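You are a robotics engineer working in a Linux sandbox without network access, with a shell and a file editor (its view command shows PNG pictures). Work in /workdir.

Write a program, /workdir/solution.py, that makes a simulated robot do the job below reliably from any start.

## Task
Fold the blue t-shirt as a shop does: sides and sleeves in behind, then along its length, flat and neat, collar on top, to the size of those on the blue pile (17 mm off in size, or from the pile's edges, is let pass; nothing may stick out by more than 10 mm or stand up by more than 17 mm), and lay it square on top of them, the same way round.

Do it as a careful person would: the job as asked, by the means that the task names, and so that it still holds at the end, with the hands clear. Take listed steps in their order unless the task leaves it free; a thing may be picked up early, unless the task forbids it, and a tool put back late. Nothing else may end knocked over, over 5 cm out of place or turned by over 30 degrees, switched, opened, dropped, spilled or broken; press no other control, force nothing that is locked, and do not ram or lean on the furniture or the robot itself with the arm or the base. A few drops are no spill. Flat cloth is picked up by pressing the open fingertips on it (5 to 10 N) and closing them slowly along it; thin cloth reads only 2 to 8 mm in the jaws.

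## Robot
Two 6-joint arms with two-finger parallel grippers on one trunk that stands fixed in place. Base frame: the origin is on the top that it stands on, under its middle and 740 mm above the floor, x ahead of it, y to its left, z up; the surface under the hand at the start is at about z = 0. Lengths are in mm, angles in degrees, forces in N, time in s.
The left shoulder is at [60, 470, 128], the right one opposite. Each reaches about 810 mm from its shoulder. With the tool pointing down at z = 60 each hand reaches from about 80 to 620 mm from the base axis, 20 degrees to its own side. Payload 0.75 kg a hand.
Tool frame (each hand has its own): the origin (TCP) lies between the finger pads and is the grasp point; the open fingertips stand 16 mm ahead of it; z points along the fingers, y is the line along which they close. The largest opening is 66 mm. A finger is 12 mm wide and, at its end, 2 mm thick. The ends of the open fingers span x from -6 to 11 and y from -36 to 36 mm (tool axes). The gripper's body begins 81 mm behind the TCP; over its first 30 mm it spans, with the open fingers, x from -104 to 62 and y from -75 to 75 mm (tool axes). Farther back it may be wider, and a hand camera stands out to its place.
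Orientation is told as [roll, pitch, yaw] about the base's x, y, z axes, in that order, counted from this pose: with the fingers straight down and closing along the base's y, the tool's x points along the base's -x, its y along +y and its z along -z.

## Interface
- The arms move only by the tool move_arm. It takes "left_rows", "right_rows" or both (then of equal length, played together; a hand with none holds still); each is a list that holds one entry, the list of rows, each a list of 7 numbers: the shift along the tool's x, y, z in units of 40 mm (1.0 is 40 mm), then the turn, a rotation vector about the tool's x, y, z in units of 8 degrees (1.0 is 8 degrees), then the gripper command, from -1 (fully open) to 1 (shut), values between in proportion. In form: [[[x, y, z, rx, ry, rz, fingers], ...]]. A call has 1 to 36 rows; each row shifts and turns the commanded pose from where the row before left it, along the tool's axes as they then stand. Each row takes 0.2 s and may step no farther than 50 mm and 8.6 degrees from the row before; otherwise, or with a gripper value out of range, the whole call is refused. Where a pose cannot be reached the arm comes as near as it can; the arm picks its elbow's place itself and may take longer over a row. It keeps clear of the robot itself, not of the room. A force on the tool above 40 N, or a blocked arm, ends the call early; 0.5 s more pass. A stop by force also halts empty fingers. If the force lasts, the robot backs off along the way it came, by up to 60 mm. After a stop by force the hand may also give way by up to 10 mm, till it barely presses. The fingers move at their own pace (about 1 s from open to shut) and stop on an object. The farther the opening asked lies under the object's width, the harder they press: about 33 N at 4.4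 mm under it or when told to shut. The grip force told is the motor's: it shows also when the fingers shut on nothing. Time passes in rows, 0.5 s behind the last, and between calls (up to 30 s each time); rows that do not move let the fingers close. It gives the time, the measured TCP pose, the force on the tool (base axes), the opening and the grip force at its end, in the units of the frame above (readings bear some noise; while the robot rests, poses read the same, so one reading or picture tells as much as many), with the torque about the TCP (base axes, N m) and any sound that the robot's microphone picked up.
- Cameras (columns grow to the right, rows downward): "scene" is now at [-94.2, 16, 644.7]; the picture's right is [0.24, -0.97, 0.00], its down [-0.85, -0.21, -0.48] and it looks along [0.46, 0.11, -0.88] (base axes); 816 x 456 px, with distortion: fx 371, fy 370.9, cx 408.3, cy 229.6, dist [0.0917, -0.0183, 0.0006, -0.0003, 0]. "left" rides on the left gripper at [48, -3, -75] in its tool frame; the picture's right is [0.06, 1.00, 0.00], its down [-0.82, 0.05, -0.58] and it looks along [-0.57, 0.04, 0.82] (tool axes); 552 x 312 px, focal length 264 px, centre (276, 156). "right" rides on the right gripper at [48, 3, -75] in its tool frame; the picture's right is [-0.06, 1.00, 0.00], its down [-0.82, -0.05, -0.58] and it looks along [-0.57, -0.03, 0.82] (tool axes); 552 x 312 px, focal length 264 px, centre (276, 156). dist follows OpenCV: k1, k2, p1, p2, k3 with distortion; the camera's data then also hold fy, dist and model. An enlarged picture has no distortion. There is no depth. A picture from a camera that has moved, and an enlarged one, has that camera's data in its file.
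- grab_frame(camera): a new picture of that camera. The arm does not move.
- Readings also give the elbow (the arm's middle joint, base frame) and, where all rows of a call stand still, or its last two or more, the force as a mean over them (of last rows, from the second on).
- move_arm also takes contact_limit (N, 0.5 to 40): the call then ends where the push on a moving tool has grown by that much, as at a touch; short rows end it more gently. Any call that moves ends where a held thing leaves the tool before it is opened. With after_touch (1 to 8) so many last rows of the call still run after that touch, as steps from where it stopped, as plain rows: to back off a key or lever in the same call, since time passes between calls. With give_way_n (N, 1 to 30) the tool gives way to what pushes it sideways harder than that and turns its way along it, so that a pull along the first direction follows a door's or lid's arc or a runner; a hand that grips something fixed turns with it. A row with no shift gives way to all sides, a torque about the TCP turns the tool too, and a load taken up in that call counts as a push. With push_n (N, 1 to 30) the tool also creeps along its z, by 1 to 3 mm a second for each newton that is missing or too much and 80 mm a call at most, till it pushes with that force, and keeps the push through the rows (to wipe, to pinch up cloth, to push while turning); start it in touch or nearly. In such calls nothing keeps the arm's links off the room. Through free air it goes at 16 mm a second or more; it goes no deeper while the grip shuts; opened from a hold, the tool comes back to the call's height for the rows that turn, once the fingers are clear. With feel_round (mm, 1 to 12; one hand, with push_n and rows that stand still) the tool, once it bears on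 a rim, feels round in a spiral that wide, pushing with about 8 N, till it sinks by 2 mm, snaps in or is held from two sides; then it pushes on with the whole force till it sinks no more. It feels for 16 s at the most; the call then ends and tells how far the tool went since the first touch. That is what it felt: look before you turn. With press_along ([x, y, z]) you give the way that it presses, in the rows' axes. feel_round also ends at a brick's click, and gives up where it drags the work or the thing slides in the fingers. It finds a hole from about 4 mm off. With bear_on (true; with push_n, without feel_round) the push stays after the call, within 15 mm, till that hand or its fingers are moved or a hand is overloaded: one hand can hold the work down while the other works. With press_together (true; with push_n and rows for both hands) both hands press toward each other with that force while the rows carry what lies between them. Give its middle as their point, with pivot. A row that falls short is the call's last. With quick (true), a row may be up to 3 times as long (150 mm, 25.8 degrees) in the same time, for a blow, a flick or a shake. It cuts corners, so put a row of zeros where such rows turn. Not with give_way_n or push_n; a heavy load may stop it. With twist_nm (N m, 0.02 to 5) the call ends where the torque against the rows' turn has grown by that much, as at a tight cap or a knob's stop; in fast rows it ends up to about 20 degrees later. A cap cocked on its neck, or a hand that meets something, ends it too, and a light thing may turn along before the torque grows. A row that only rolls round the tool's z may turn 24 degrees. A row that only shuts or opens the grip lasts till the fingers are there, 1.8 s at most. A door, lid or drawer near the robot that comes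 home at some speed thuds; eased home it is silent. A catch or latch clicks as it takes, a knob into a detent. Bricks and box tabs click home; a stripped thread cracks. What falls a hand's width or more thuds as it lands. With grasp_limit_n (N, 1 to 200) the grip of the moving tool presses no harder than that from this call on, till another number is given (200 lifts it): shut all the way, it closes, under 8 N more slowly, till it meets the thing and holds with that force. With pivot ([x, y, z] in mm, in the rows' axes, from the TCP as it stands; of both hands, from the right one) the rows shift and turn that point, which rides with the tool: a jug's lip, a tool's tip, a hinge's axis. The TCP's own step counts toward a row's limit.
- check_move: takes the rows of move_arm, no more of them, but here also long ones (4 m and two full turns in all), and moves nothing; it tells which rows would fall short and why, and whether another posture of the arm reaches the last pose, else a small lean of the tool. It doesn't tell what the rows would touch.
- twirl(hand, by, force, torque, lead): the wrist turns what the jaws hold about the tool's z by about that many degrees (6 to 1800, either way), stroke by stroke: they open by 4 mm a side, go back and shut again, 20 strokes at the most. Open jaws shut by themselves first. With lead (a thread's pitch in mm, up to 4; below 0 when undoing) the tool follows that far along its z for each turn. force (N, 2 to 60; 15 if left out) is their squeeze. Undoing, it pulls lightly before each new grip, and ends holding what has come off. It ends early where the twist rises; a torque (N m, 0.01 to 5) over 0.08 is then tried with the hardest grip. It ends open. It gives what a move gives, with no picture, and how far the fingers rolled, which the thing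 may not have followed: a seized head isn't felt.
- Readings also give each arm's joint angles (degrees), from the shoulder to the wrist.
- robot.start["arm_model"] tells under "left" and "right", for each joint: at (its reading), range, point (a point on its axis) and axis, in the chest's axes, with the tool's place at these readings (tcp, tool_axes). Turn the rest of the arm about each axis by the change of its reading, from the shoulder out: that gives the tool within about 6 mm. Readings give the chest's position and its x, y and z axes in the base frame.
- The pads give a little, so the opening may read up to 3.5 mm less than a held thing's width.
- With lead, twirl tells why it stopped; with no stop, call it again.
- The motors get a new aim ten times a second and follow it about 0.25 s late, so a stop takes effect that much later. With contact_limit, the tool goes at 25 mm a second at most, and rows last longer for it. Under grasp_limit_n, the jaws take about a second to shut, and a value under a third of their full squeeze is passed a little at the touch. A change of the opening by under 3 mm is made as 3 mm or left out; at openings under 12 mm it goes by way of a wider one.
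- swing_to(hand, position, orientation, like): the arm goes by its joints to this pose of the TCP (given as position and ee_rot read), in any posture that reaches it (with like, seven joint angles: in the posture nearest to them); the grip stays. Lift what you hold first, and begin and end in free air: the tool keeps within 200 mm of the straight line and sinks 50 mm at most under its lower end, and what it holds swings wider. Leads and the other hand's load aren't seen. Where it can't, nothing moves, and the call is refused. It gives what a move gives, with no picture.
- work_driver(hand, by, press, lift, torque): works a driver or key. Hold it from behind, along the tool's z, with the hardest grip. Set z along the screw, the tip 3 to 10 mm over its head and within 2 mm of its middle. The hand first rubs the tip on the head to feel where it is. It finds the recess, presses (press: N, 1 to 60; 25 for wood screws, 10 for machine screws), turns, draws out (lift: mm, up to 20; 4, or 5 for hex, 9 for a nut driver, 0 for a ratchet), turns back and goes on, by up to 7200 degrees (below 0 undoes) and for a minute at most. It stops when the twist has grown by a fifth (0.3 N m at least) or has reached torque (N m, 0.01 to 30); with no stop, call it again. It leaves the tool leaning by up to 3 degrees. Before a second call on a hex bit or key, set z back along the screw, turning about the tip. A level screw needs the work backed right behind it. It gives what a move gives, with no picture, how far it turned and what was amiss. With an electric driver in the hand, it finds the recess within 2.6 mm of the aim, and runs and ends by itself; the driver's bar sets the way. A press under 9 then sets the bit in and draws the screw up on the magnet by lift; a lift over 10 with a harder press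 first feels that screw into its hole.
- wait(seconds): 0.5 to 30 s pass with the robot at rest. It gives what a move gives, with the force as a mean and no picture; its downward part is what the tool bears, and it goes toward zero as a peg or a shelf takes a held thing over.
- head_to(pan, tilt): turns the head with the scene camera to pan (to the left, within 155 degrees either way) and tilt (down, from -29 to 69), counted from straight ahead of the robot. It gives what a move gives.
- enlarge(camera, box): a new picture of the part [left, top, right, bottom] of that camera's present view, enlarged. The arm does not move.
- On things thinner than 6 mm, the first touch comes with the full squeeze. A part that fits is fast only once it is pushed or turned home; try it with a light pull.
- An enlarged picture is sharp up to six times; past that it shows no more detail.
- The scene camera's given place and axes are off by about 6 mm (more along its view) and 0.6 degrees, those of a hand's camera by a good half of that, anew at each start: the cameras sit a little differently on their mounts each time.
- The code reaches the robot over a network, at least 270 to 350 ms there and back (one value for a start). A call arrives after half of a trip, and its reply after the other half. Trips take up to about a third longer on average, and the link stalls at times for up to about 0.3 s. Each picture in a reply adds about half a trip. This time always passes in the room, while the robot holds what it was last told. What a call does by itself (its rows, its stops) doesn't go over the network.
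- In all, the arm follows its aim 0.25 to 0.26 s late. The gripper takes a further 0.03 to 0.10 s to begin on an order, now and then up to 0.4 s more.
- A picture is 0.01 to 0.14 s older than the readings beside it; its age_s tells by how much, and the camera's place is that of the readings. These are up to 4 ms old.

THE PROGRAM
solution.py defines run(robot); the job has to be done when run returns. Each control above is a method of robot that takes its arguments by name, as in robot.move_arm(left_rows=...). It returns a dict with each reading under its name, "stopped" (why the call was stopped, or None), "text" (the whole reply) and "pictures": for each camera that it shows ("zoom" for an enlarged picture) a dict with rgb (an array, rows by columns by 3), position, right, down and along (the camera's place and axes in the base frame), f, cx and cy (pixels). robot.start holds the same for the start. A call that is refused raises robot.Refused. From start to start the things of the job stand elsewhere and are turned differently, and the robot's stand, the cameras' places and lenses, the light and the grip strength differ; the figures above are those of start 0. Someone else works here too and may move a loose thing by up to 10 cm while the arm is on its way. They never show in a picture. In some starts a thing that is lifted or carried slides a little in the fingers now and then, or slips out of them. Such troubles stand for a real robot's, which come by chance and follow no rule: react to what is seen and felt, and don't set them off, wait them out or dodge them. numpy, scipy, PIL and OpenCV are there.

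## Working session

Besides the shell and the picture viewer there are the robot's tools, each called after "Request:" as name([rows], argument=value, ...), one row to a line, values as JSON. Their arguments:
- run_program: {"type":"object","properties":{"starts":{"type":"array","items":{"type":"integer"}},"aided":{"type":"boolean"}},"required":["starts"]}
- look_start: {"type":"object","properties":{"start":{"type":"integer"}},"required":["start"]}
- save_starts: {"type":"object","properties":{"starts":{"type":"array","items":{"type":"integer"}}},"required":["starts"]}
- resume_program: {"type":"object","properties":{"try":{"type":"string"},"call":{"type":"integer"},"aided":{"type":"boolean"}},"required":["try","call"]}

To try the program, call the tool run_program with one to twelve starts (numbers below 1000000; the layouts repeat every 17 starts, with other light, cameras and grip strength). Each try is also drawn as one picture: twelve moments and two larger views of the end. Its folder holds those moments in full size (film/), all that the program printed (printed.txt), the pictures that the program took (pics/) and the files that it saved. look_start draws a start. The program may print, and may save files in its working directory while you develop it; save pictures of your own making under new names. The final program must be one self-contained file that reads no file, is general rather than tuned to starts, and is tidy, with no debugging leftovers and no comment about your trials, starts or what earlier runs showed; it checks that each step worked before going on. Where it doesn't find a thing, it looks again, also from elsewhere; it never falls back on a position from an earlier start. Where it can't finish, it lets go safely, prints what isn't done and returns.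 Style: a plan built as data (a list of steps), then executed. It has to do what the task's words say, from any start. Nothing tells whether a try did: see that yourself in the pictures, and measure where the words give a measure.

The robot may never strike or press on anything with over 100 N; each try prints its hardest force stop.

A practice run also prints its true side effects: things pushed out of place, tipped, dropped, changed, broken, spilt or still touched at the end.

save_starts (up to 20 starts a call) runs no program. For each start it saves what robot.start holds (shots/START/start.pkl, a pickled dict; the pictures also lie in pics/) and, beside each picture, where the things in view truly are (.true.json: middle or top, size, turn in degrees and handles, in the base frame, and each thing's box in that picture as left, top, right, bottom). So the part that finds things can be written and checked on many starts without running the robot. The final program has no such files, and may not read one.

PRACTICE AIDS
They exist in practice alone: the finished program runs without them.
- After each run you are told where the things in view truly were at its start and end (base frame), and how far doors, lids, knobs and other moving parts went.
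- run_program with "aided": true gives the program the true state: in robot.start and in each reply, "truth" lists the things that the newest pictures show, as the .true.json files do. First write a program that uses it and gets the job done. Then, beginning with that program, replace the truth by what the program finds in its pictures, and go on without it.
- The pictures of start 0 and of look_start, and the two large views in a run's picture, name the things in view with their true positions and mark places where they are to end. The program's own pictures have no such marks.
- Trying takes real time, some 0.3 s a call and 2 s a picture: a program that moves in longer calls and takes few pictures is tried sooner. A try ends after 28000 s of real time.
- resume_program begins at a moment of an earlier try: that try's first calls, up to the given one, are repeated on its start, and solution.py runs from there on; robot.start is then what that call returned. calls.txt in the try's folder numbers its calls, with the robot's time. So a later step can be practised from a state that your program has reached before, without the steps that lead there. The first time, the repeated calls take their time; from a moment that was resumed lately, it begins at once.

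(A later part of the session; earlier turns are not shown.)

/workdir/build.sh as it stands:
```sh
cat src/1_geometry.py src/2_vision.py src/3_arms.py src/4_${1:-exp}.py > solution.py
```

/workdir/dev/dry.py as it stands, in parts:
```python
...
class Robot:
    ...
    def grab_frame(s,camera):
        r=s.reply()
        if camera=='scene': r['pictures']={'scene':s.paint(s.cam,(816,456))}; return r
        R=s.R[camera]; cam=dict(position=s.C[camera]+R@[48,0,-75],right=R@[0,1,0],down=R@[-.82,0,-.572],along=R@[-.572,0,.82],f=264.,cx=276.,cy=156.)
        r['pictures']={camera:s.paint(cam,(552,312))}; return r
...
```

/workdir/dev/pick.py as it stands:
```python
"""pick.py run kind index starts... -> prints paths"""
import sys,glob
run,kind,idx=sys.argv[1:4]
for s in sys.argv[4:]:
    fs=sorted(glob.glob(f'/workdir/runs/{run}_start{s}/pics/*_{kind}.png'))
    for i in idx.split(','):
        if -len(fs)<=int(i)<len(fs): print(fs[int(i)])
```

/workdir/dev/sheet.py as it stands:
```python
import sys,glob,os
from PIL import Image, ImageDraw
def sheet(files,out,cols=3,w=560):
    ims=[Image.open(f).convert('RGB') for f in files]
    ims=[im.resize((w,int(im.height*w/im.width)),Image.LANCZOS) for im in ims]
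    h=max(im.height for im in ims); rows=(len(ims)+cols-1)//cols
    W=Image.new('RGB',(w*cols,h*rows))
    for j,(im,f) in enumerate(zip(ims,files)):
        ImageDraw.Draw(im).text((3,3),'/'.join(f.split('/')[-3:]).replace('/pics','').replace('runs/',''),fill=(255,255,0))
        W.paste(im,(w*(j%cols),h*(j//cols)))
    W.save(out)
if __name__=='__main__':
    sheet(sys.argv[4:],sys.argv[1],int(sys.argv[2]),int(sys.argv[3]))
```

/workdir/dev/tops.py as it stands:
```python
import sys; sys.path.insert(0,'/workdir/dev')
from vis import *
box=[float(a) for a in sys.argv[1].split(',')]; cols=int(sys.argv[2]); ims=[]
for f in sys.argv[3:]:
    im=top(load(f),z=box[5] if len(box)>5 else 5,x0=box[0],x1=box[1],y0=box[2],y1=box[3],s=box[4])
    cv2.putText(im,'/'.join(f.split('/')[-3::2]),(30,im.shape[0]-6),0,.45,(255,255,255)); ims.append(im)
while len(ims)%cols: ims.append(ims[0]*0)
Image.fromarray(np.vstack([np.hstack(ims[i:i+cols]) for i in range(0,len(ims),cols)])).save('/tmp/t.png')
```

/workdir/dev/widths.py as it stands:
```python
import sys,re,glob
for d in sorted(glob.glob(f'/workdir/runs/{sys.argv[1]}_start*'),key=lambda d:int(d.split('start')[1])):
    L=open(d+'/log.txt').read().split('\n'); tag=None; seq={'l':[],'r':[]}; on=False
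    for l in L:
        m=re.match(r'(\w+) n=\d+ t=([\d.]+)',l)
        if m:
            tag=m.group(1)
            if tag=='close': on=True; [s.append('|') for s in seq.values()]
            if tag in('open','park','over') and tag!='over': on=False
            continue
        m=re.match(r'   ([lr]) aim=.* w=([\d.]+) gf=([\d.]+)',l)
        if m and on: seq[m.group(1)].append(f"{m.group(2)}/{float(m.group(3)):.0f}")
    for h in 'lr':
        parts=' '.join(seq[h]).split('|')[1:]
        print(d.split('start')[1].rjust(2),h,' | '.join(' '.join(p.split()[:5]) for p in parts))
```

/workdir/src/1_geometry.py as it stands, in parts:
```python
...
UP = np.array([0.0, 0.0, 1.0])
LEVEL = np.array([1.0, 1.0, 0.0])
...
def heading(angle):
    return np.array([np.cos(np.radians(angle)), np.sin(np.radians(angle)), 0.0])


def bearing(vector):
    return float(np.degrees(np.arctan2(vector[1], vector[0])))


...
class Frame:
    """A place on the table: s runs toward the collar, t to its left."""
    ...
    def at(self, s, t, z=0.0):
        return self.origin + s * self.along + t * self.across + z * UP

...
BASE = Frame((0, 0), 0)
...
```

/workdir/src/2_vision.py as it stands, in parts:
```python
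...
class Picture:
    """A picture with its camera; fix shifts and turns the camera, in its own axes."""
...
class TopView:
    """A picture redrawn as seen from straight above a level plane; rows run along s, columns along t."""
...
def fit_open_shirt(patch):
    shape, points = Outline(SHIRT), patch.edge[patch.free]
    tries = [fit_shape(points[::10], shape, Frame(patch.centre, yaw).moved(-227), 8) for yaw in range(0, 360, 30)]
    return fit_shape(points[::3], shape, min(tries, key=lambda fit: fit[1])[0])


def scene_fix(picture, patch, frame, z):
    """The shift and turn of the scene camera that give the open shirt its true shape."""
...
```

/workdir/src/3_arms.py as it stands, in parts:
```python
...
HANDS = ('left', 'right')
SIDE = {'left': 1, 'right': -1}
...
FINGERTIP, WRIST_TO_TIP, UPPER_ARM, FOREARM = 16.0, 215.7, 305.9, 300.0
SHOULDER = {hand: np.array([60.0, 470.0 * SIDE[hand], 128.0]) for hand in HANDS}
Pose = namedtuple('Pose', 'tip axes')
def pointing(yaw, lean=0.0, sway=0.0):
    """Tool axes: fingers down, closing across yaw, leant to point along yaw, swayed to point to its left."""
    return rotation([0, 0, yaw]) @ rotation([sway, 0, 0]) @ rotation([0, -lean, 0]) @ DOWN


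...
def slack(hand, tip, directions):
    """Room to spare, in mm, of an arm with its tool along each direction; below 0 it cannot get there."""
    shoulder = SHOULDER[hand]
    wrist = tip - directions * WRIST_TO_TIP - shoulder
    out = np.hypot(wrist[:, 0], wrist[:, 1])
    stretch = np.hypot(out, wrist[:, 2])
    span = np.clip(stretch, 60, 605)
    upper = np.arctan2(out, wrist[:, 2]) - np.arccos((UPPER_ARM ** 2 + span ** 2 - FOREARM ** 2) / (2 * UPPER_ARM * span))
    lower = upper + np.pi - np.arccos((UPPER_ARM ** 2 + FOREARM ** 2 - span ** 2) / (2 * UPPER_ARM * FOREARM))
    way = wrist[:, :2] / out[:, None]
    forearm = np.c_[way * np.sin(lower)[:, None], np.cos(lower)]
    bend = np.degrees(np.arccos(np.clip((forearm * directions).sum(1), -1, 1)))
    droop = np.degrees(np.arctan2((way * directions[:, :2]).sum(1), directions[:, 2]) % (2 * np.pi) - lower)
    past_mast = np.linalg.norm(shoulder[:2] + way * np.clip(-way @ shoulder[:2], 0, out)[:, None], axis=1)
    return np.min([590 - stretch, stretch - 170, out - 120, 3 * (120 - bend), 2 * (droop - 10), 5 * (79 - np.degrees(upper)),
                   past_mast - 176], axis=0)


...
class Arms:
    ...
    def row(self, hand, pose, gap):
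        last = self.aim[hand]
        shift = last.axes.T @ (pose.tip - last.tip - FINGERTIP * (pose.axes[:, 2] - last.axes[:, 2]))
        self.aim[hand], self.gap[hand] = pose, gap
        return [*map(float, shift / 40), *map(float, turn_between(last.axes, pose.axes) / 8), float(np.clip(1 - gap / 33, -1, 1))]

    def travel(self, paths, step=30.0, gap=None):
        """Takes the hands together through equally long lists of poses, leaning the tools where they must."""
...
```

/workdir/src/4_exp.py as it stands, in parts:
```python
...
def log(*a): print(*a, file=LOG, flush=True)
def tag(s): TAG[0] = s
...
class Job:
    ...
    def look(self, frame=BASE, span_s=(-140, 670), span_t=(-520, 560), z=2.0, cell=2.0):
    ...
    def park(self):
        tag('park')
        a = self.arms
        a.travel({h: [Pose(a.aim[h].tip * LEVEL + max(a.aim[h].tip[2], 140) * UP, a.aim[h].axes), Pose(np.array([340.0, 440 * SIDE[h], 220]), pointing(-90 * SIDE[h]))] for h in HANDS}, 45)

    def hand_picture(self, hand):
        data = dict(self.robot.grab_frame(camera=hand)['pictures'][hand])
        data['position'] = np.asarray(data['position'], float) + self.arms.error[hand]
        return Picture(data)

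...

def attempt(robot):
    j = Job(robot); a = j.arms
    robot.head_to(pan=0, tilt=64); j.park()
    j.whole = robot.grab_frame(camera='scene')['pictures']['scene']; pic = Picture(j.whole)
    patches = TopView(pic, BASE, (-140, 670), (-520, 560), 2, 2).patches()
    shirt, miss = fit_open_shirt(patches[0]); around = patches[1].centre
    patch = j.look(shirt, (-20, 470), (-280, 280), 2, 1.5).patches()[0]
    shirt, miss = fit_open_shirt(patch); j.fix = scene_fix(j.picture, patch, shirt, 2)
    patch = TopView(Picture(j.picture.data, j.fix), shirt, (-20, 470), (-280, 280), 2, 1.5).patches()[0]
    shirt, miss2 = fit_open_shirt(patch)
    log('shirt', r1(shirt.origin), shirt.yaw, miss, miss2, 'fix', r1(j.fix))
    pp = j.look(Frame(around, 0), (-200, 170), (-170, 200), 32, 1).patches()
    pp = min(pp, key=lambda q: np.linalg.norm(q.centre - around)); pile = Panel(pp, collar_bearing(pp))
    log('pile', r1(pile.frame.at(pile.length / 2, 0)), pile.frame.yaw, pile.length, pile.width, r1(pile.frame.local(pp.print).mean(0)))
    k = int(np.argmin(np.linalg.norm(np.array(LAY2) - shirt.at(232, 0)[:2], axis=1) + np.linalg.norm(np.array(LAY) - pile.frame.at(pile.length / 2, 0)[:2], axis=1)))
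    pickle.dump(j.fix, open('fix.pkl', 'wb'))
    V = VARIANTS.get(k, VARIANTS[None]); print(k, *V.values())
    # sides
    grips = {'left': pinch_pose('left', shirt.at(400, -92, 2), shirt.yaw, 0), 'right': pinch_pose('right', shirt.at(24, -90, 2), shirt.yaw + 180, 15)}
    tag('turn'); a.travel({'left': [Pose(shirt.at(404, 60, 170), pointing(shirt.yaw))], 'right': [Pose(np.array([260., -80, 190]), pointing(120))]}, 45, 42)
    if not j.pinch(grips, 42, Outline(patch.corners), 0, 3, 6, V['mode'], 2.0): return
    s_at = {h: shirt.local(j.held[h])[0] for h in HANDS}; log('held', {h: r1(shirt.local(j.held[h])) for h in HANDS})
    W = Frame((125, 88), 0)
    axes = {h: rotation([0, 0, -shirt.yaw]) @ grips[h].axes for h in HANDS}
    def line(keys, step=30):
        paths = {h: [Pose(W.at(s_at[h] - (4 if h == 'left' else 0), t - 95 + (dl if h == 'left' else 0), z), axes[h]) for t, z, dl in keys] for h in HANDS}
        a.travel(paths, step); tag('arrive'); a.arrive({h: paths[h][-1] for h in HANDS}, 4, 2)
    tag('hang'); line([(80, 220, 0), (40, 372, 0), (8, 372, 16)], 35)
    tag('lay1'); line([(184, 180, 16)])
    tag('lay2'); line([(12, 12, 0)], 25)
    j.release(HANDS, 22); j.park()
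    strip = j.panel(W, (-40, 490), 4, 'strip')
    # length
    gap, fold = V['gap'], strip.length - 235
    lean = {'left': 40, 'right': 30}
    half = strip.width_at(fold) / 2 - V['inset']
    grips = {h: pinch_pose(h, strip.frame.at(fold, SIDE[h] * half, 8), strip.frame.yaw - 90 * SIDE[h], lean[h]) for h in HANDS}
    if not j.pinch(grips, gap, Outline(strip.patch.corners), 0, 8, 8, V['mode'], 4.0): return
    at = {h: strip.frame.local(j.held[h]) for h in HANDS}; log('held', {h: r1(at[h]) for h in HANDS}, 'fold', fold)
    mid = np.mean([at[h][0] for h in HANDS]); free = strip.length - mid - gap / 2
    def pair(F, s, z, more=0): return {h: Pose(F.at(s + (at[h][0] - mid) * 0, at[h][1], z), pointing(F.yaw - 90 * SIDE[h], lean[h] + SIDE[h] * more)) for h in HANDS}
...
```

View /tmp/s.png

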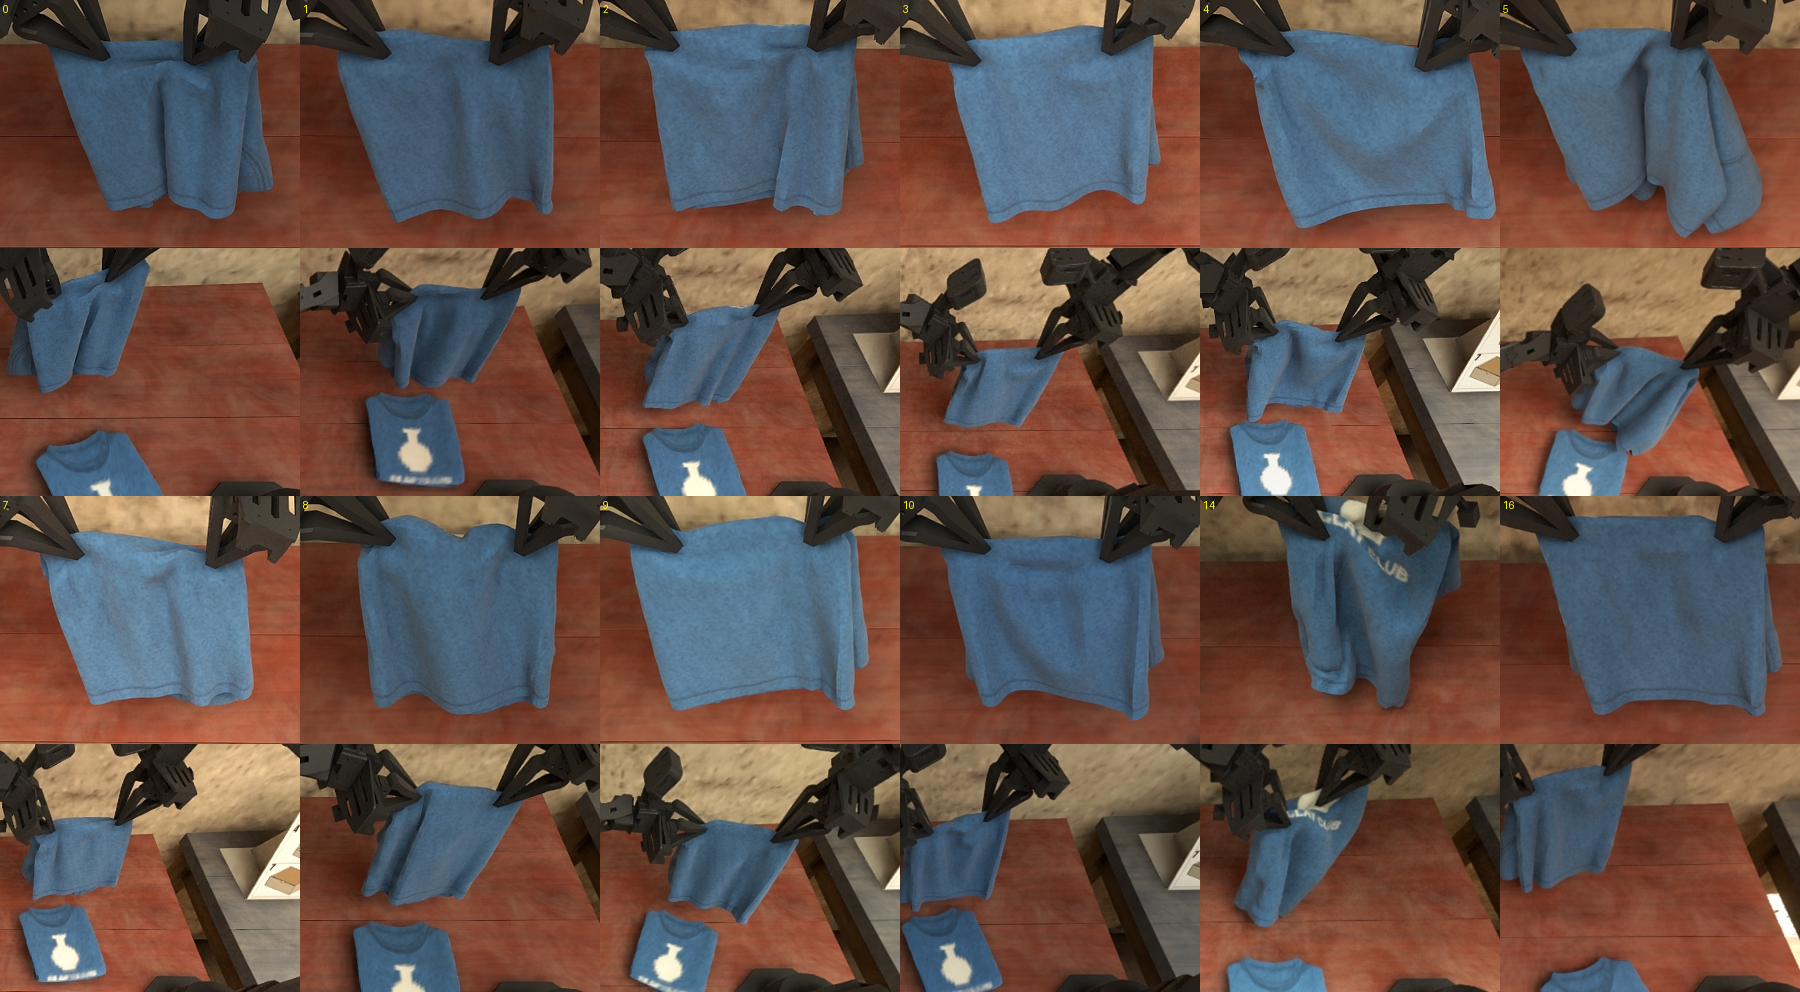

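```bash
cd /workdir; grep -A60 "^short" runs/009_start7/log.txt | grep -v "^arrive" | cut -c1-175 | head -40; python3 dev/ends.py 009 4 1 4 7 8 9 10; cp /tmp/t.png /tmp/a.png; python3 dev/tops.py 90,610,-40,220,0.85,4 12 $(python3 dev/pick.py 009 zoom 2 0 1 2 3 4 5 7 8 9 10 14 16); python3 -c "
from PIL import Image
a=Image.open('/tmp/a.png'); b=Image.open('/tmp/t.png'); print(a.size,b.size); b=b.resize((a.width,int(b.height*a.width/b.width)))
W=Image.new('RGB',(a.width,a.height+b.height)); W.paste(a,(0,0)); W.paste(b,(0,a.height)); W.save('/tmp/s.png')"
```

```text
short 0 aside 0 P [127.4, -230.0, 0.0] 8.035824597362762
lift n=9 t=93.8 real=871
   l aim=[322.8, 137.5, 275.1] lag=[-0.0, -1.2, -18.3] F=[0.9, -1.4, -4.5] w=6.1 gf=21.0 r=[-1.8, -38.0, -87.9] q=[36, -5, 0, 95, 32, 69, -59]
   r aim=[325.0, 25.5, 275.1] lag=[1.8, 0.2, -13.9] F=[-7.7, -11.0, -6.5] w=6.1 gf=23.6 r=[0.5, -28.5, 91.3] q=[56, 26, 0, 48, 16, 83, -34]
   l aim=[322.8, 137.5, 275.1] lag=[-0.5, 0.7, -2.0] F=[1.2, -2.1, -4.3] w=6.1 gf=20.0 r=[-0.2, -39.6, -88.9] q=[36, -6, 0, 94, 33, 70, -59]
   r aim=[325.0, 25.5, 275.1] lag=[2.5, 0.7, -8.6] F=[-0.6, -0.6, -4.3] w=6.1 gf=24.4 r=[0.5, -28.9, 90.5] q=[56, 26, 0, 46, 16, 84, -33]
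   r aim=[325.0, 25.5, 275.1] lag=[0.5, 2.0, -3.8] F=[8.4, 12.6, 5.9] w=6.1 gf=24.7 r=[0.8, -29.7, 90.6] q=[56, 26, 0, 46, 17, 84, -33]
carry n=10 t=99.7 real=934
   l aim=[362.1, -139.2, 267.1] lag=[-1.8, -0.5, 11.1] F=[-9.1, 13.8, -7.8] w=6.1 gf=20.3 r=[3.8, -51.2, -83.3] q=[58, 37, 0, 36, 18, 59, -26]
   r aim=[377.7, -250.2, 267.1] lag=[0.8, 0.9, 4.8] F=[7.3, 5.2, 3.9] w=6.1 gf=24.0 r=[-0.5, -22.1, 98.3] q=[24, -1, 0, 82, 21, 93, -72]
   l aim=[362.1, -139.2, 267.1] lag=[-1.0, -2.7, -1.0] F=[4.6, -8.8, 5.0] w=6.1 gf=20.5 r=[2.9, -50.8, -82.4] q=[58, 38, 0, 37, 18, 58, -26]
   r aim=[377.7, -250.2, 267.1] lag=[-0.6, -2.0, 0.6] F=[6.5, 4.2, 4.1] w=6.1 gf=24.1 r=[-0.5, -20.1, 98.3] q=[24, -1, 0, 82, 19, 93, -72]
lay n=15 t=105.3 real=1000
   l aim=[151.1, -169.0, 56.0] lag=[8.3, -0.4, 5.9] F=[-2.7, 7.9, 1.7] w=6.1 gf=20.7 r=[-13.4, -45.3, -82.1] q=[75, 36, 0, 78, 42, 29, -44]
   r aim=[166.8, -279.9, 56.0] lag=[1.6, -2.3, 2.8] F=[4.9, 4.0, 1.8] w=6.1 gf=25.5 r=[-0.5, -24.5, 98.0] q=[41, -33, 0, 153, 27, 49, -72]
   l aim=[151.1, -169.0, 56.0] lag=[5.1, -0.6, 2.1] F=[-2.6, 9.7, 2.3] w=6.1 gf=20.5 r=[-14.7, -44.3, -81.7] q=[74, 37, 0, 77, 42, 30, -43]
   r aim=[166.8, -279.9, 56.0] lag=[-0.2, -0.4, 1.2] F=[1.0, 0.3, 4.7] w=6.1 gf=24.3 r=[-0.6, -25.3, 98.2] q=[42, -33, 0, 153, 28, 48, -74]
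   l aim=[151.1, -169.0, 56.0] lag=[3.2, -1.9, 2.6] F=[2.4, -3.2, 4.1] w=6.1 gf=20.6 r=[-14.8, -44.4, -81.7] q=[75, 37, 0, 77, 42, 30, -43]
edge [1.2, -1.3]
open n=1 t=109.6 real=1063
   l aim=[154.3, -170.9, 58.6] lag=[-10.3, -0.9, -1.1] F=[1.0, -0.5, 3.6] w=30.1 gf=0.1 r=[-14.7, -44.4, -82.7] q=[76, 37, 0, 77, 42, 30, -43]
   r aim=[166.5, -280.4, 57.1] lag=[-0.9, -0.1, -0.8] F=[0.0, -1.5, 2.8] w=30.1 gf=0.1 r=[-0.4, -25.2, 98.2] q=[42, -33, 0, 154, 28, 48, -74]
up n=3 t=111.2 real=1078
   l aim=[154.3, -170.9, 108.6] lag=[-11.9, 3.9, -27.0] F=[1.2, -0.8, -6.3] w=30.1 gf=0.1 r=[-15.3, -42.0, -82.3] q=[76, 35, 0, 75, 35, 36, -35]
   r aim=[166.5, -280.4, 107.1] lag=[-2.9, -2.0, -7.3] F=[1.0, 1.2, -5.0] w=30.1 gf=0.1 r=[0.3, -24.7, 97.9] q=[42, -38, 0, 147, 24, 59, -67]
park n=16 t=115.3 real=1083
   l aim=[340.0, 440.0, 220.0] lag=[-3.5, -4.5, -8.3] F=[-5.8, 1.0, -5.1] w=30.1 gf=0.0 r=[-0.9, -0.4, -90.9] q=[6, -14, 0, 104, 0, 91, -85]
   r aim=[340.0, -440.0, 220.0] lag=[-0.6, 2.7, -6.5] F=[-5.4, -1.7, -4.7] w=30.1 gf=0.0 r=[0.8, -0.3, 90.0] q=[6, -16, 0, 105, 0, 92, -84]
time 115.3 real 1085
(1830, 377) (3672, 612)
```

View /tmp/s.png

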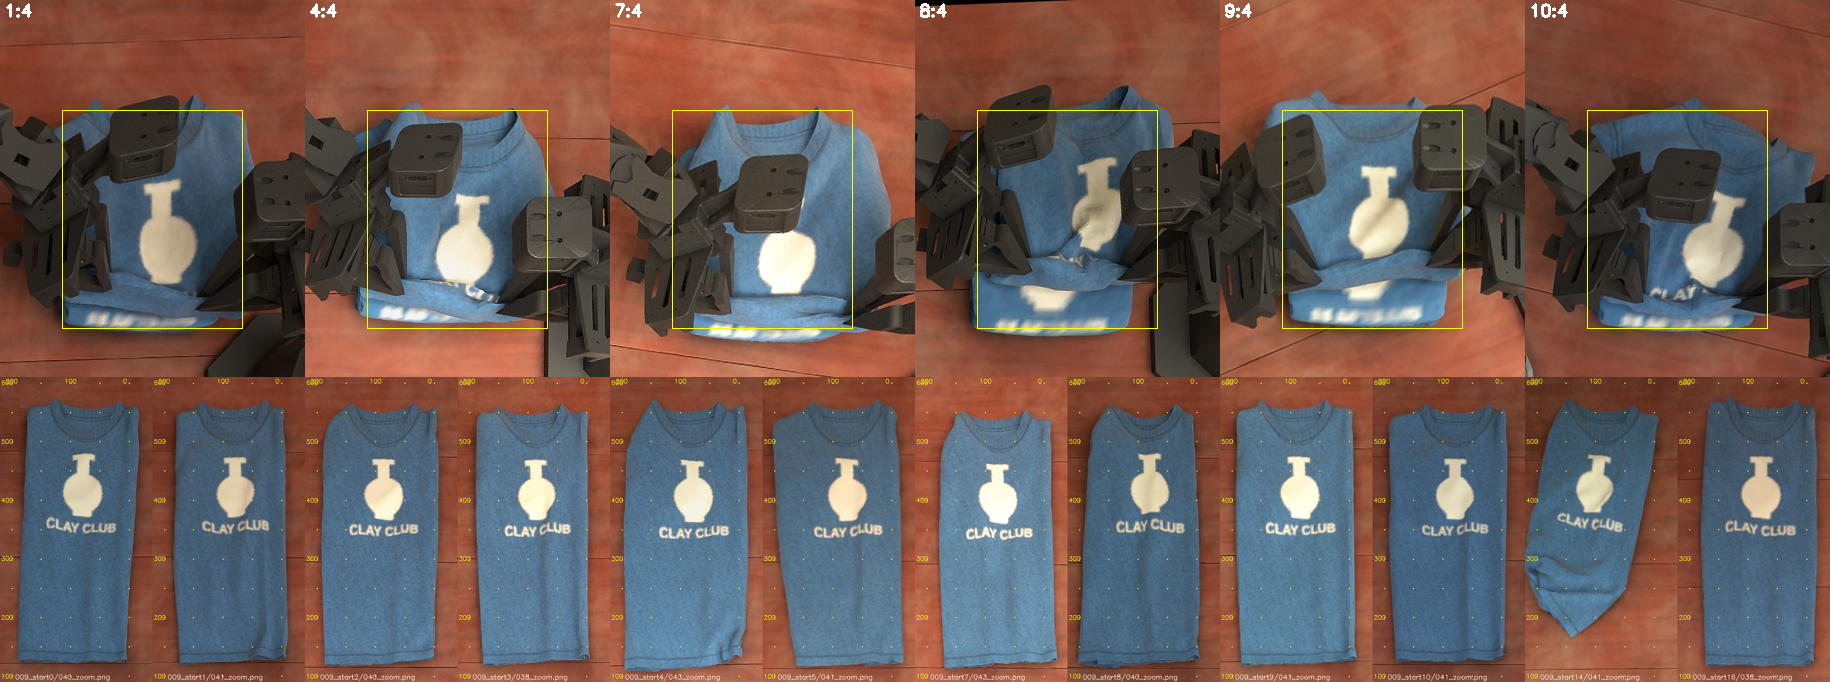

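```bash
cd /workdir; sed -i "s/if tag=='close'/if tag=='firm'/" dev/widths.py; python3 dev/widths.py 009 | grep -E "^ ?(5|8|9|14|16) " | cut -c1-150; grep -A22 "^story" runs/009_start14/log.txt | head -24 | cut -c1-170; python3 dev/sheet.py /tmp/s.png 3 600 runs/009_start14/film/0[2-4]*.png
```

```text
 5 l 4.8/5 4.6/5 4.6/5 4.6/5 4.6/5 | 6.9/12 6.2/12 6.2/12 6.2/12 6.2/12 | 
 5 r 6.2/7 5.3/4 5.3/4 5.3/4 5.3/4 | 6.7/6 3.2/26 3.2/26 3.2/26 3.0/26 | 6.0/17 5.1/26 5.1/26 5.1/26 5.1/26
 8 l 3.0/4 2.5/3 2.5/3 2.4/3 2.4/2 | 6.7/12 6.2/11 6.2/11 6.2/11 6.2/11 |  |  | 
 8 r 4.5/6 4.1/5 4.1/5 4.1/5 4.0/5 | 6.9/10 6.8/10 6.8/10 6.8/10 6.8/10 | 0.0/12 20.0/0 20.0/0 46.0/0 46.0/0 | 0.0/12 20.0/0 20.0/0 46.0/0 46.0/0 | 0.
 9 l 4.2/5 3.8/4 3.8/4 3.8/4 3.8/4 | 7.5/13 7.2/12 7.5/12 7.2/12 7.2/12 | 
 9 r 3.8/9 3.5/9 3.5/8 3.5/9 3.5/9 | 7.5/14 7.2/13 7.2/13 7.2/13 7.2/13 | 4.5/25 4.2/25 4.2/25 4.2/25 4.2/25
14 l 3.2/20 3.2/20 3.2/20 3.2/21 3.0/20 | 6.9/18 6.9/19 6.2/20 6.2/19 6.2/20 | 
14 r 3.5/21 3.2/20 3.2/21 3.2/20 3.2/20 | 8.3/20 8.5/20 7.8/19 7.8/19 7.8/18 | 6.9/19 6.7/18 6.7/19 6.7/18 6.7/18
16 l 3.5/26 3.5/26 3.5/26 3.5/26 3.5/26 | 6.1/16 5.4/25 5.4/26 5.1/26 5.1/26 | 
16 r 3.8/10 3.8/10 3.8/9 3.5/9 3.5/9 | 7.0/16 6.7/15 6.7/15 6.7/15 6.7/15 | 4.8/11 3.8/27 3.8/26 3.8/26 3.8/26
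story ['l3.2/20 r3.5/21']
held {'left': [403.9, -96.5], 'right': [19.6, -89.3]}
hang n=17 t=46.8 real=361
   l aim=[524.9, 17.0, 372.0] lag=[-1.9, -2.9, -14.3] F=[-12.0, 11.5, -7.8] w=3.2 gf=20.2 r=[-48.9, -37.2, 17.1] q=[44, 28, 0, 40, 1, 53, 44]
   r aim=[144.6, 1.0, 372.0] lag=[8.0, 5.0, -17.9] F=[11.8, 16.2, 10.5] w=3.2 gf=19.9 r=[-41.9, -19.4, 175.5] q=[58, 25, 0, 39, 32, 83, -104]
arrive n=2 t=48.4 real=372
   l aim=[524.9, 17.0, 372.0] lag=[-3.4, -4.4, 1.1] F=[-12.8, 11.6, -9.2] w=3.2 gf=20.2 r=[-51.1, -37.6, 18.0] q=[44, 29, 0, 38, 2, 54, 44]
   r aim=[144.6, 1.0, 372.0] lag=[2.8, -2.5, -1.2] F=[4.8, 3.3, -0.8] w=3.2 gf=20.7 r=[-43.3, -19.1, 176.2] q=[58, 23, 0, 40, 32, 83, -104]
arrive n=2 t=49.9 real=385
   l aim=[524.9, 17.0, 372.0] lag=[-1.6, -3.9, -1.3] F=[1.6, -2.9, 2.7] w=3.2 gf=20.9 r=[-50.9, -37.8, 18.4] q=[44, 29, 0, 38, 1, 53, 44]
lay1 n=9 t=52.9 real=427
   l aim=[524.9, 193.0, 180.0] lag=[3.2, 2.9, 2.5] F=[-15.0, 7.7, -6.0] w=3.0 gf=19.9 r=[-5.7, -5.2, 0.8] q=[30, 38, 0, 38, 2, 96, 31]
   r aim=[144.6, 177.0, 180.0] lag=[2.5, -0.6, 10.3] F=[-5.7, -19.0, -1.5] w=3.2 gf=20.2 r=[-56.1, -20.0, 176.1] q=[67, 49, 0, 36, 38, 47, -112]
arrive n=2 t=54.5 real=452
   l aim=[524.9, 193.0, 180.0] lag=[0.2, 1.0, -0.1] F=[-14.9, 7.9, -5.8] w=3.0 gf=20.3 r=[-5.1, -4.7, 0.3] q=[30, 38, 0, 38, 2, 97, 30]
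   r aim=[144.6, 177.0, 180.0] lag=[-2.0, 1.0, 0.7] F=[-4.9, -16.3, -3.0] w=3.2 gf=19.9 r=[-56.2, -20.6, 176.6] q=[67, 49, 0, 38, 40, 46, -114]
lay2 n=11 t=57.7 real=519
   l aim=[524.9, 5.0, 12.0] lag=[-1.0, -0.1, 0.1] F=[-5.2, 3.2, 4.7] w=3.2 gf=20.4 r=[-17.2, -15.3, 1.6] q=[45, 56, 0, 39, 2, 62, 43]
   r aim=[144.6, 5.0, 12.0] lag=[-1.2, 2.1, 4.6] F=[-2.0, -8.3, 0.3] w=3.0 gf=20.6 r=[-5.8, -25.1, -179.7] q=[61, 57, 0, 39, 25, 91, -119]
arrive n=1 t=58.8 real=538
   r aim=[144.6, 5.0, 12.0] lag=[-0.7, -0.4, -1.5] F=[-7.3, -17.7, 0.0] w=3.0 gf=19.7 r=[-4.4, -25.2, 179.5] q=[61, 58, 0, 38, 24, 92, -118]
open n=1 t=60.8 real=573
   l aim=[523.9, 4.9, 11.9] lag=[2.3, -0.4, -0.7] F=[6.3, -7.9, 4.9] w=21.9 gf=0.1 r=[-17.7, -15.5, 1.9] q=[44, 57, 0, 39, 2, 61, 43]
--
```

View /tmp/s.png

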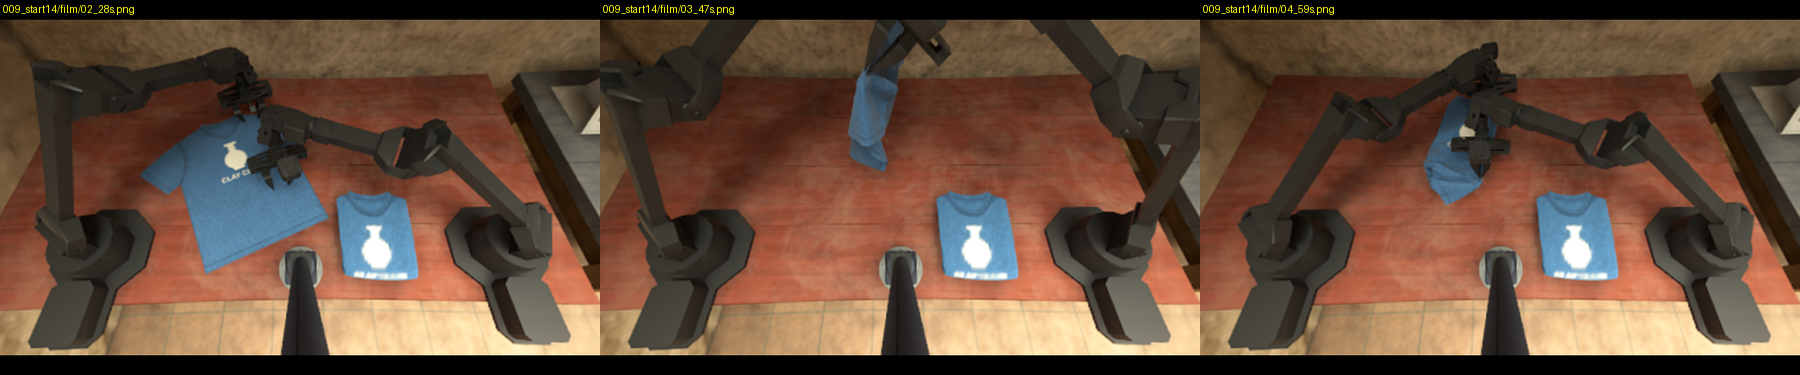

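```bash
cd /workdir; grep -E "seen|^shirt" runs/009_start14/log.txt | head -6; for s in 0 1 2 3 4 5 7 8 9 10 16; do echo "$s $(grep -E "seen" runs/009_start$s/log.txt | head -8 | sed -E 's/ err.*//; s/   seen (l|r)[a-z]* /\1/; s/, /,/g' | tr '\n' ' ')"; done | cut -c1-330; python3 dev/sheet.py /tmp/s.png 4 450 $(python3 dev/pick.py 009 right 1,2 14) $(python3 dev/pick.py 009 left 4,5 4) $(python3 dev/pick.py 009 right 4,5,6 4) $(python3 dev/pick.py 009 left 6 4)
```

```text
shirt [59.3, 74.5, 0.0] 25.015697078942935 1.226460524127345 1.192485883244747 fix [-2.7, -4.8, -4.0, -0.3, 0.2, -0.1]
   seen left [-4.6, 5.7, 3.0, 4.3, 1.7, -1.7] err [0.0, 0.0, 0.0]
   seen right [-108.1, -50.0, -50.6, -11.6, 23.6, -1.2] err [0.0, 0.0, 0.0]
   seen left [-1.1, 0.1, 0.9, 2.6, 1.0, -3.0] err [-4.6, 5.7, 0.0]
   seen right [4.1, -5.4, -0.0, -0.4, 0.7, 2.1] err [-108.1, -50.0, 0.0]
   seen left [-18.8, 25.1, -1.3, -0.2, 1.9, 6.8] err [-5.7, 5.8, -3.3]
0 l[5.7,3.1,3.2,5.6,-0.9,-5.0] r[16.7,-18.3,-1.8,-1.2,-0.7,2.8] l[0.7,0.3,-0.4,5.6,-2.4,-5.4] r[3.7,-1.6,-1.3,-0.4,1.2,1.7] lNone r[0.1,-1.0,0.3,-1.9,0.8,0.1] lNone r[0.1,1.0,-0.6,-1.8,0.6,-0.2] 
1 l[6.8,10.4,-0.7,-1.7,2.6,0.8] r[6.9,5.2,-3.3,1.0,-1.2,-0.2] l[-2.1,-2.6,0.0,-1.1,1.5,2.1] r[1.8,1.7,-1.6,0.8,-1.0,-0.0] l[4.4,1.9,8.3,-1.1,1.0,2.4] r[6.0,-5.7,1.4,-1.1,-0.1,-3.7] l[0.6,-5.1,3.4,-2.0,2.6,0.9] r[2.9,3.7,0.3,-1.3,1.0,-1.1] 
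2 l[-1.7,-1.6,0.3,1.0,0.1,-1.1] r[-8.8,5.9,0.4,0.4,0.5,-0.8] l[-0.4,-0.8,-0.2,0.8,-0.2,-1.2] r[-1.6,-1.6,-0.2,0.5,-0.7,0.2] lNone r[1.6,15.6,1.4,-0.6,1.7,-3.1] lNone r[0.6,-19.0,-3.0,3.6,2.6,-4.4] 
3 l[3.7,-1.6,-0.6,1.3,-1.6,-1.5] r[0.5,-8.7,0.0,-1.8,-1.1,0.3] l[4.5,-1.1,-0.7,2.7,-0.3,-1.7] r[-1.7,-1.8,-1.0,-1.7,-1.0,0.4] lNone r[-0.8,-1.5,-1.7,-2.8,1.6,-0.4] lNone rNone 
4 l[9.1,20.1,-1.3,0.3,-0.9,-3.7] r[-6.6,7.6,-3.2,0.8,-1.5,0.8] l[0.0,-1.7,-1.0,1.8,-0.1,-2.7] r[-2.0,6.8,-2.5,1.8,-0.2,0.4] lNone r[17.9,8.4,9.7,-0.4,1.0,-6.1] lNone r[15.4,2.3,10.5,-1.5,0.6,-6.3] 
5 l[-0.5,-2.7,2.1,-0.3,1.2,3.3] r[14.0,1.3,-5.3,1.5,-2.0,2.0] l[0.7,1.7,2.1,-1.7,0.5,3.0] r[3.3,2.6,-3.9,1.7,-1.2,1.2] l[7.6,3.5,7.7,0.7,2.1,4.3] r[-6.5,-9.7,7.4,-3.9,-2.8,4.7] lNone rNone 
7 l[-2.6,-4.6,-0.4,1.3,0.7,-2.2] r[4.0,3.1,-3.3,-1.0,-2.4,-1.1] l[-0.6,-2.3,-0.6,1.2,0.8,-2.4] r[4.5,2.0,-3.0,-0.9,-1.9,-1.4] l[-0.9,2.1,-1.1,2.5,-0.3,-0.1] r[2.5,5.3,0.9,-1.9,-0.6,-0.2] lNone r[-2.6,-9.0,1.2,-0.0,0.9,3.4] 
8 l[-4.2,0.8,-3.2,-4.0,0.8,2.4] r[-3.7,5.4,-0.4,-0.9,0.2,-1.9] l[-3.0,-0.4,-1.6,-2.7,1.2,3.3] r[0.1,-0.2,-0.3,-1.3,-0.5,-1.3] l[18.3,23.9,2.3,-1.7,-2.5,6.9] r[5.6,9.9,3.3,-1.4,2.9,-5.0] lNone r[-1.5,-2.4,1.0,-0.0,1.1,-0.1] 
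9 l[8.7,4.7,1.9,-1.1,1.0,5.3] r[5.2,2.5,-1.9,0.7,-0.9,-0.3] l[1.3,2.9,0.4,-3.1,0.6,4.1] r[0.2,0.7,-1.7,0.4,-1.4,0.1] l[3.2,-6.5,1.6,0.1,4.6,4.3] r[8.1,3.4,4.5,-1.8,0.5,-3.1] lNone r[-0.9,2.8,0.6,-1.0,0.9,-0.1] 
10 l[1.1,-7.9,-3.0,1.8,-2.1,-5.1] r[6.7,-7.5,-0.1,0.9,-0.2,2.3] l[-0.5,-1.9,-2.9,2.8,-2.3,-4.8] r[0.9,-1.1,-1.6,1.3,-0.3,2.0] lNone r[-2.6,2.9,1.3,-4.3,0.4,-0.9] lNone rNone 
16 l[10.8,6.6,0.8,0.4,-0.3,-2.2] r[3.6,9.5,-4.9,-1.1,-1.7,-2.1] l[0.2,-1.6,-0.9,1.0,0.5,-2.0] r[1.8,0.5,-4.4,-1.1,-2.8,-0.7] lNone r[7.2,-2.6,-2.2,-1.9,3.4,-5.6] lNone r[0.1,-3.0,-1.7,-1.1,3.1,-5.1] 
```

View /tmp/s.png

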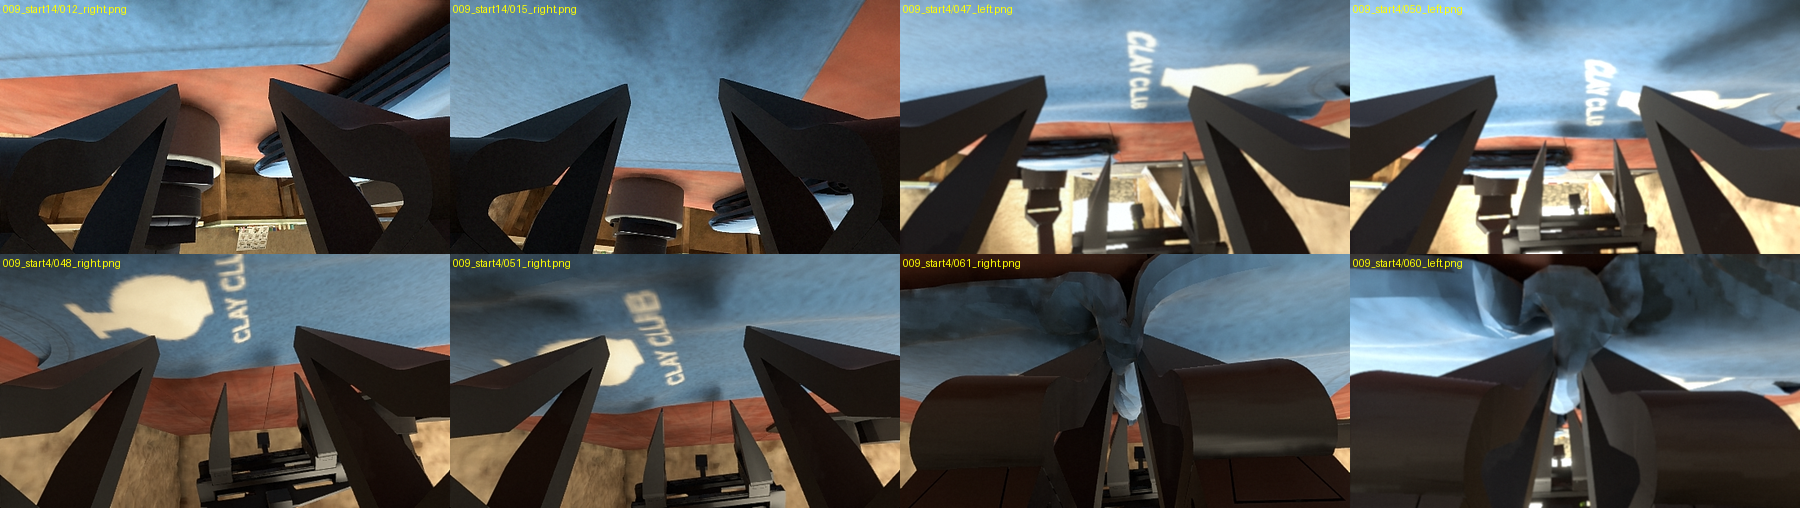

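```bash
cd /workdir; cp src/4_exp.py dev/exp6.py; python3 - <<'EOF'
s=open('src/3_arms.py').read()
s=s.replace("    past_mast = np.linalg.norm(shoulder[:2] + way * np.clip(-way @ shoulder[:2], 0, out)[:, None], axis=1)\n","    swing = np.degrees(np.arctan2(-SIDE[hand] * way[:, 1], way[:, 0]))\n")
s=s.replace("past_mast - 176]","np.radians(74 - swing) * out]")
open('src/3_arms.py','w').write(s)
e=open('src/4_exp.py').read()
head=e[:e.index('def attempt(robot):')]
open('src/4_probe.py','w').write(head+'''def attempt(robot):
    j = Job(robot); a = j.arms
    robot.head_to(pan=0, tilt=64); j.park()
    j.whole = robot.grab_frame(camera='scene')['pictures']['scene']; pic = Picture(j.whole)
    patches = TopView(pic, BASE, (-140, 670), (-520, 560), 2, 2).patches()
    shirt, miss = fit_open_shirt(patches[0]); around = patches[1].centre
    patch = j.look(shirt, (-20, 470), (-280, 280), 2, 1.5).patches()[0]
    shirt, miss = fit_open_shirt(patch); j.fix = scene_fix(j.picture, patch, shirt, 2)
    j.look(Frame(around, 0), (-200, 170), (-170, 200), 32, 1)
    pickle.dump(j.fix, open('fix.pkl', 'wb'))
    rng = np.random.default_rng(int(shirt.yaw * 10) % 1000)
    for h in HANDS:
        n = 0
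        while n < 16:
            spot = shirt.at(rng.uniform(150, 350), rng.uniform(-90, 90)); way = bearing(spot - SHOULDER[h])
            axes = pointing(way + rng.uniform(-70, 70), rng.uniform(-25, 28), rng.uniform(-25, 25))
            view = axes @ np.array([-0.35, 0, 0.94]); tip = spot - view * rng.uniform(120, 290)
            if tip[2] < 95 or tip[0] < 130 or slack(h, tip, axes[None, :, 2])[0] < 5: continue
            tag('pose'); a.travel({h: [Pose(tip + [0, 0, rng.choice([-20, 40])], axes), Pose(tip, axes)]}, 45, 66); j.hand_picture(h); n += 1
        a.travel({h: [Pose(a.aim[h].tip * LEVEL + 250 * UP, pointing(-90 * SIDE[h]))]}, 45); j.park()
    if abs(shirt.yaw - 7) < 3:
      for h in HANDS:
        for rad, z, lean in ((150, 60, 0), (250, 60, 0), (400, 100, 0), (480, 60, 30), (520, 80, 50), (300, 300, 40)):
            keep = a.aim[h]; rows = []
            for az in [50] + list(np.arange(71, 81, .5)) + list(range(85, 150, 5)):
                ax = pointing(-SIDE[h] * az, lean); wrist = SHOULDER[h] * LEVEL + rad * heading(-SIDE[h] * az)
                rows.append(a.row(h, Pose(wrist + ax[:, 2] * LEVEL * WRIST_TO_TIP + z * UP, ax), 66))
            a.aim[h] = keep
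            try: r = robot.check_move(**{h + '_rows': [rows]}); log('CHECK', h, rad, z, lean, {k: v for k, v in r.items() if k not in ('text', 'pictures')}, r['text'])
            except Exception as ex: log('CHECK', h, rad, ex)

VARIANTS = {}
''')
EOF
sh build.sh probe; python3 dev/dry.py 0 2>&1 | tail -5 | cut -c1-200
```

```text
===== 0
```

Request:
run_program(starts=[0,4,5,9,10,14], aided=true)

```text
start 0: the program ran to its end; ended at 114 s after 85 calls; force stops 0; side effects: none; picture: runs/010_start0/film.png
truly, at the start (base frame, mm): blue t-shirt middle [290.0, 169.0, 2.0], its own corners (two of the hem, then the upper outer ends) [[40.0, 306.0, 2.0], [80.0, -24.0, 2.0], [434.0, -68.0, 3.0], [374.0, 433.0, 3.0]], the middle of its top edge [491.0, 193.0, 2.0], 100% lying open; folded blue t-shirt middle [136.0, -213.0, 31.0], turned -72.0 degrees; folded blue t-shirt middle [150.0, -214.0, 10.0], turned -74.0 degrees
truly, at the end (base frame, mm): blue t-shirt middle [290.0, 169.0, 2.0], its own corners (two of the hem, then the upper outer ends) [[40.0, 306.0, 2.0], [80.0, -24.0, 2.0], [434.0, -68.0, 3.0], [374.0, 433.0, 3.0]], the middle of its top edge [491.0, 193.0, 2.0], 100% lying open; folded blue t-shirt middle [136.0, -213.0, 31.0], turned -72.0 degrees; folded blue t-shirt middle [150.0, -214.0, 10.0], turned -74.0 degrees

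start 4: the program ran to its end; ended at 110 s after 73 calls; force stops 0; side effects: none; picture: runs/010_start4/film.png
truly, at the start (base frame, mm): blue t-shirt middle [276.0, 220.0, 2.0], its own corners (two of the hem, then the upper outer ends) [[2.0, 301.0, 2.0], [112.0, -14.0, 2.0], [467.0, 20.0, 3.0], [301.0, 496.0, 3.0]], the middle of its top edge [467.0, 287.0, 2.0], 100% lying open; folded blue t-shirt middle [192.0, -231.0, 31.0], turned -89.0 degrees; folded blue t-shirt middle [203.0, -239.0, 10.0], turned -92.0 degrees
truly, at the end (base frame, mm): blue t-shirt middle [276.0, 220.0, 2.0], its own corners (two of the hem, then the upper outer ends) [[2.0, 301.0, 2.0], [112.0, -14.0, 2.0], [467.0, 20.0, 3.0], [301.0, 496.0, 3.0]], the middle of its top edge [467.0, 287.0, 2.0], 100% lying open; folded blue t-shirt middle [192.0, -231.0, 31.0], turned -89.0 degrees; folded blue t-shirt middle [203.0, -239.0, 10.0], turned -92.0 degrees

start 5: the program ran to its end; ended at 110 s after 73 calls; force stops 0; side effects: none; picture: runs/010_start5/film.png
truly, at the start (base frame, mm): blue t-shirt middle [277.0, 122.0, 2.0], its own corners (two of the hem, then the upper outer ends) [[9.0, 220.0, 2.0], [98.0, -101.0, 2.0], [455.0, -91.0, 3.0], [320.0, 395.0, 3.0]], the middle of its top edge [472.0, 176.0, 2.0], 100% lying open; folded blue t-shirt middle [168.0, -257.0, 31.0], turned -114.0 degrees; folded blue t-shirt middle [173.0, -264.0, 10.0], turned -117.0 degrees
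truly, at the end (base frame, mm): blue t-shirt middle [277.0, 122.0, 2.0], its own corners (two of the hem, then the upper outer ends) [[9.0, 220.0, 2.0], [98.0, -101.0, 2.0], [455.0, -91.0, 3.0], [320.0, 395.0, 3.0]], the middle of its top edge [472.0, 176.0, 2.0], 100% lying open; folded blue t-shirt middle [168.0, -257.0, 31.0], turned -114.0 degrees; folded blue t-shirt middle [173.0, -264.0, 10.0], turned -117.0 degrees

start 9: the program ran to its end; ended at 104 s after 73 calls; force stops 0; side effects: none; picture: runs/010_start9/film.png
truly, at the start (base frame, mm): blue t-shirt middle [286.0, 111.0, 2.0], its own corners (two of the hem, then the upper outer ends) [[18.0, 209.0, 2.0], [107.0, -112.0, 2.0], [464.0, -102.0, 3.0], [329.0, 384.0, 3.0]], the middle of its top edge [481.0, 165.0, 2.0], 100% lying open; folded blue t-shirt middle [201.0, -236.0, 31.0], turned -113.0 degrees; folded blue t-shirt middle [206.0, -242.0, 10.0], turned -115.0 degrees
truly, at the end (base frame, mm): blue t-shirt middle [286.0, 111.0, 2.0], its own corners (two of the hem, then the upper outer ends) [[18.0, 209.0, 2.0], [107.0, -112.0, 2.0], [464.0, -102.0, 3.0], [329.0, 384.0, 3.0]], the middle of its top edge [481.0, 165.0, 2.0], 100% lying open; folded blue t-shirt middle [201.0, -236.0, 31.0], turned -113.0 degrees; folded blue t-shirt middle [206.0, -242.0, 10.0], turned -115.0 degrees

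start 10: the program ran to its end; ended at 106 s after 73 calls; force stops 0; side effects: none; picture: runs/010_start10/film.png
truly, at the start (base frame, mm): blue t-shirt middle [284.0, 219.0, 2.0], its own corners (two of the hem, then the upper outer ends) [[12.0, 307.0, 2.0], [114.0, -10.0, 2.0], [470.0, 14.0, 3.0], [316.0, 494.0, 3.0]], the middle of its top edge [477.0, 281.0, 2.0], 100% lying open; folded blue t-shirt middle [212.0, -159.0, 31.0], turned -76.0 degrees; folded blue t-shirt middle [226.0, -158.0, 10.0], turned -79.0 degrees
truly, at the end (base frame, mm): blue t-shirt middle [284.0, 219.0, 2.0], its own corners (two of the hem, then the upper outer ends) [[12.0, 307.0, 2.0], [114.0, -10.0, 2.0], [470.0, 14.0, 3.0], [316.0, 494.0, 3.0]], the middle of its top edge [477.0, 281.0, 2.0], 100% lying open; folded blue t-shirt middle [212.0, -159.0, 31.0], turned -76.0 degrees; folded blue t-shirt middle [226.0, -158.0, 10.0], turned -79.0 degrees

start 14: the program ran to its end; ended at 114 s after 73 calls; force stops 0; side effects: none; picture: runs/010_start14/film.png
truly, at the start (base frame, mm): blue t-shirt middle [276.0, 171.0, 2.0], its own corners (two of the hem, then the upper outer ends) [[-4.0, 226.0, 2.0], [134.0, -77.0, 2.0], [485.0, -11.0, 3.0], [275.0, 448.0, 3.0]], the middle of its top edge [460.0, 255.0, 2.0], 100% lying open
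truly, at the end (base frame, mm): blue t-shirt middle [276.0, 171.0, 2.0], its own corners (two of the hem, then the upper outer ends) [[-4.0, 226.0, 2.0], [134.0, -77.0, 2.0], [485.0, -11.0, 3.0], [275.0, 448.0, 3.0]], the middle of its top edge [460.0, 255.0, 2.0], 100% lying open; folded blue t-shirt middle [89.0, -184.0, 31.0], turned -92.0 degrees; folded blue t-shirt middle [100.0, -194.0, 10.0], turned -94.0 degrees
```

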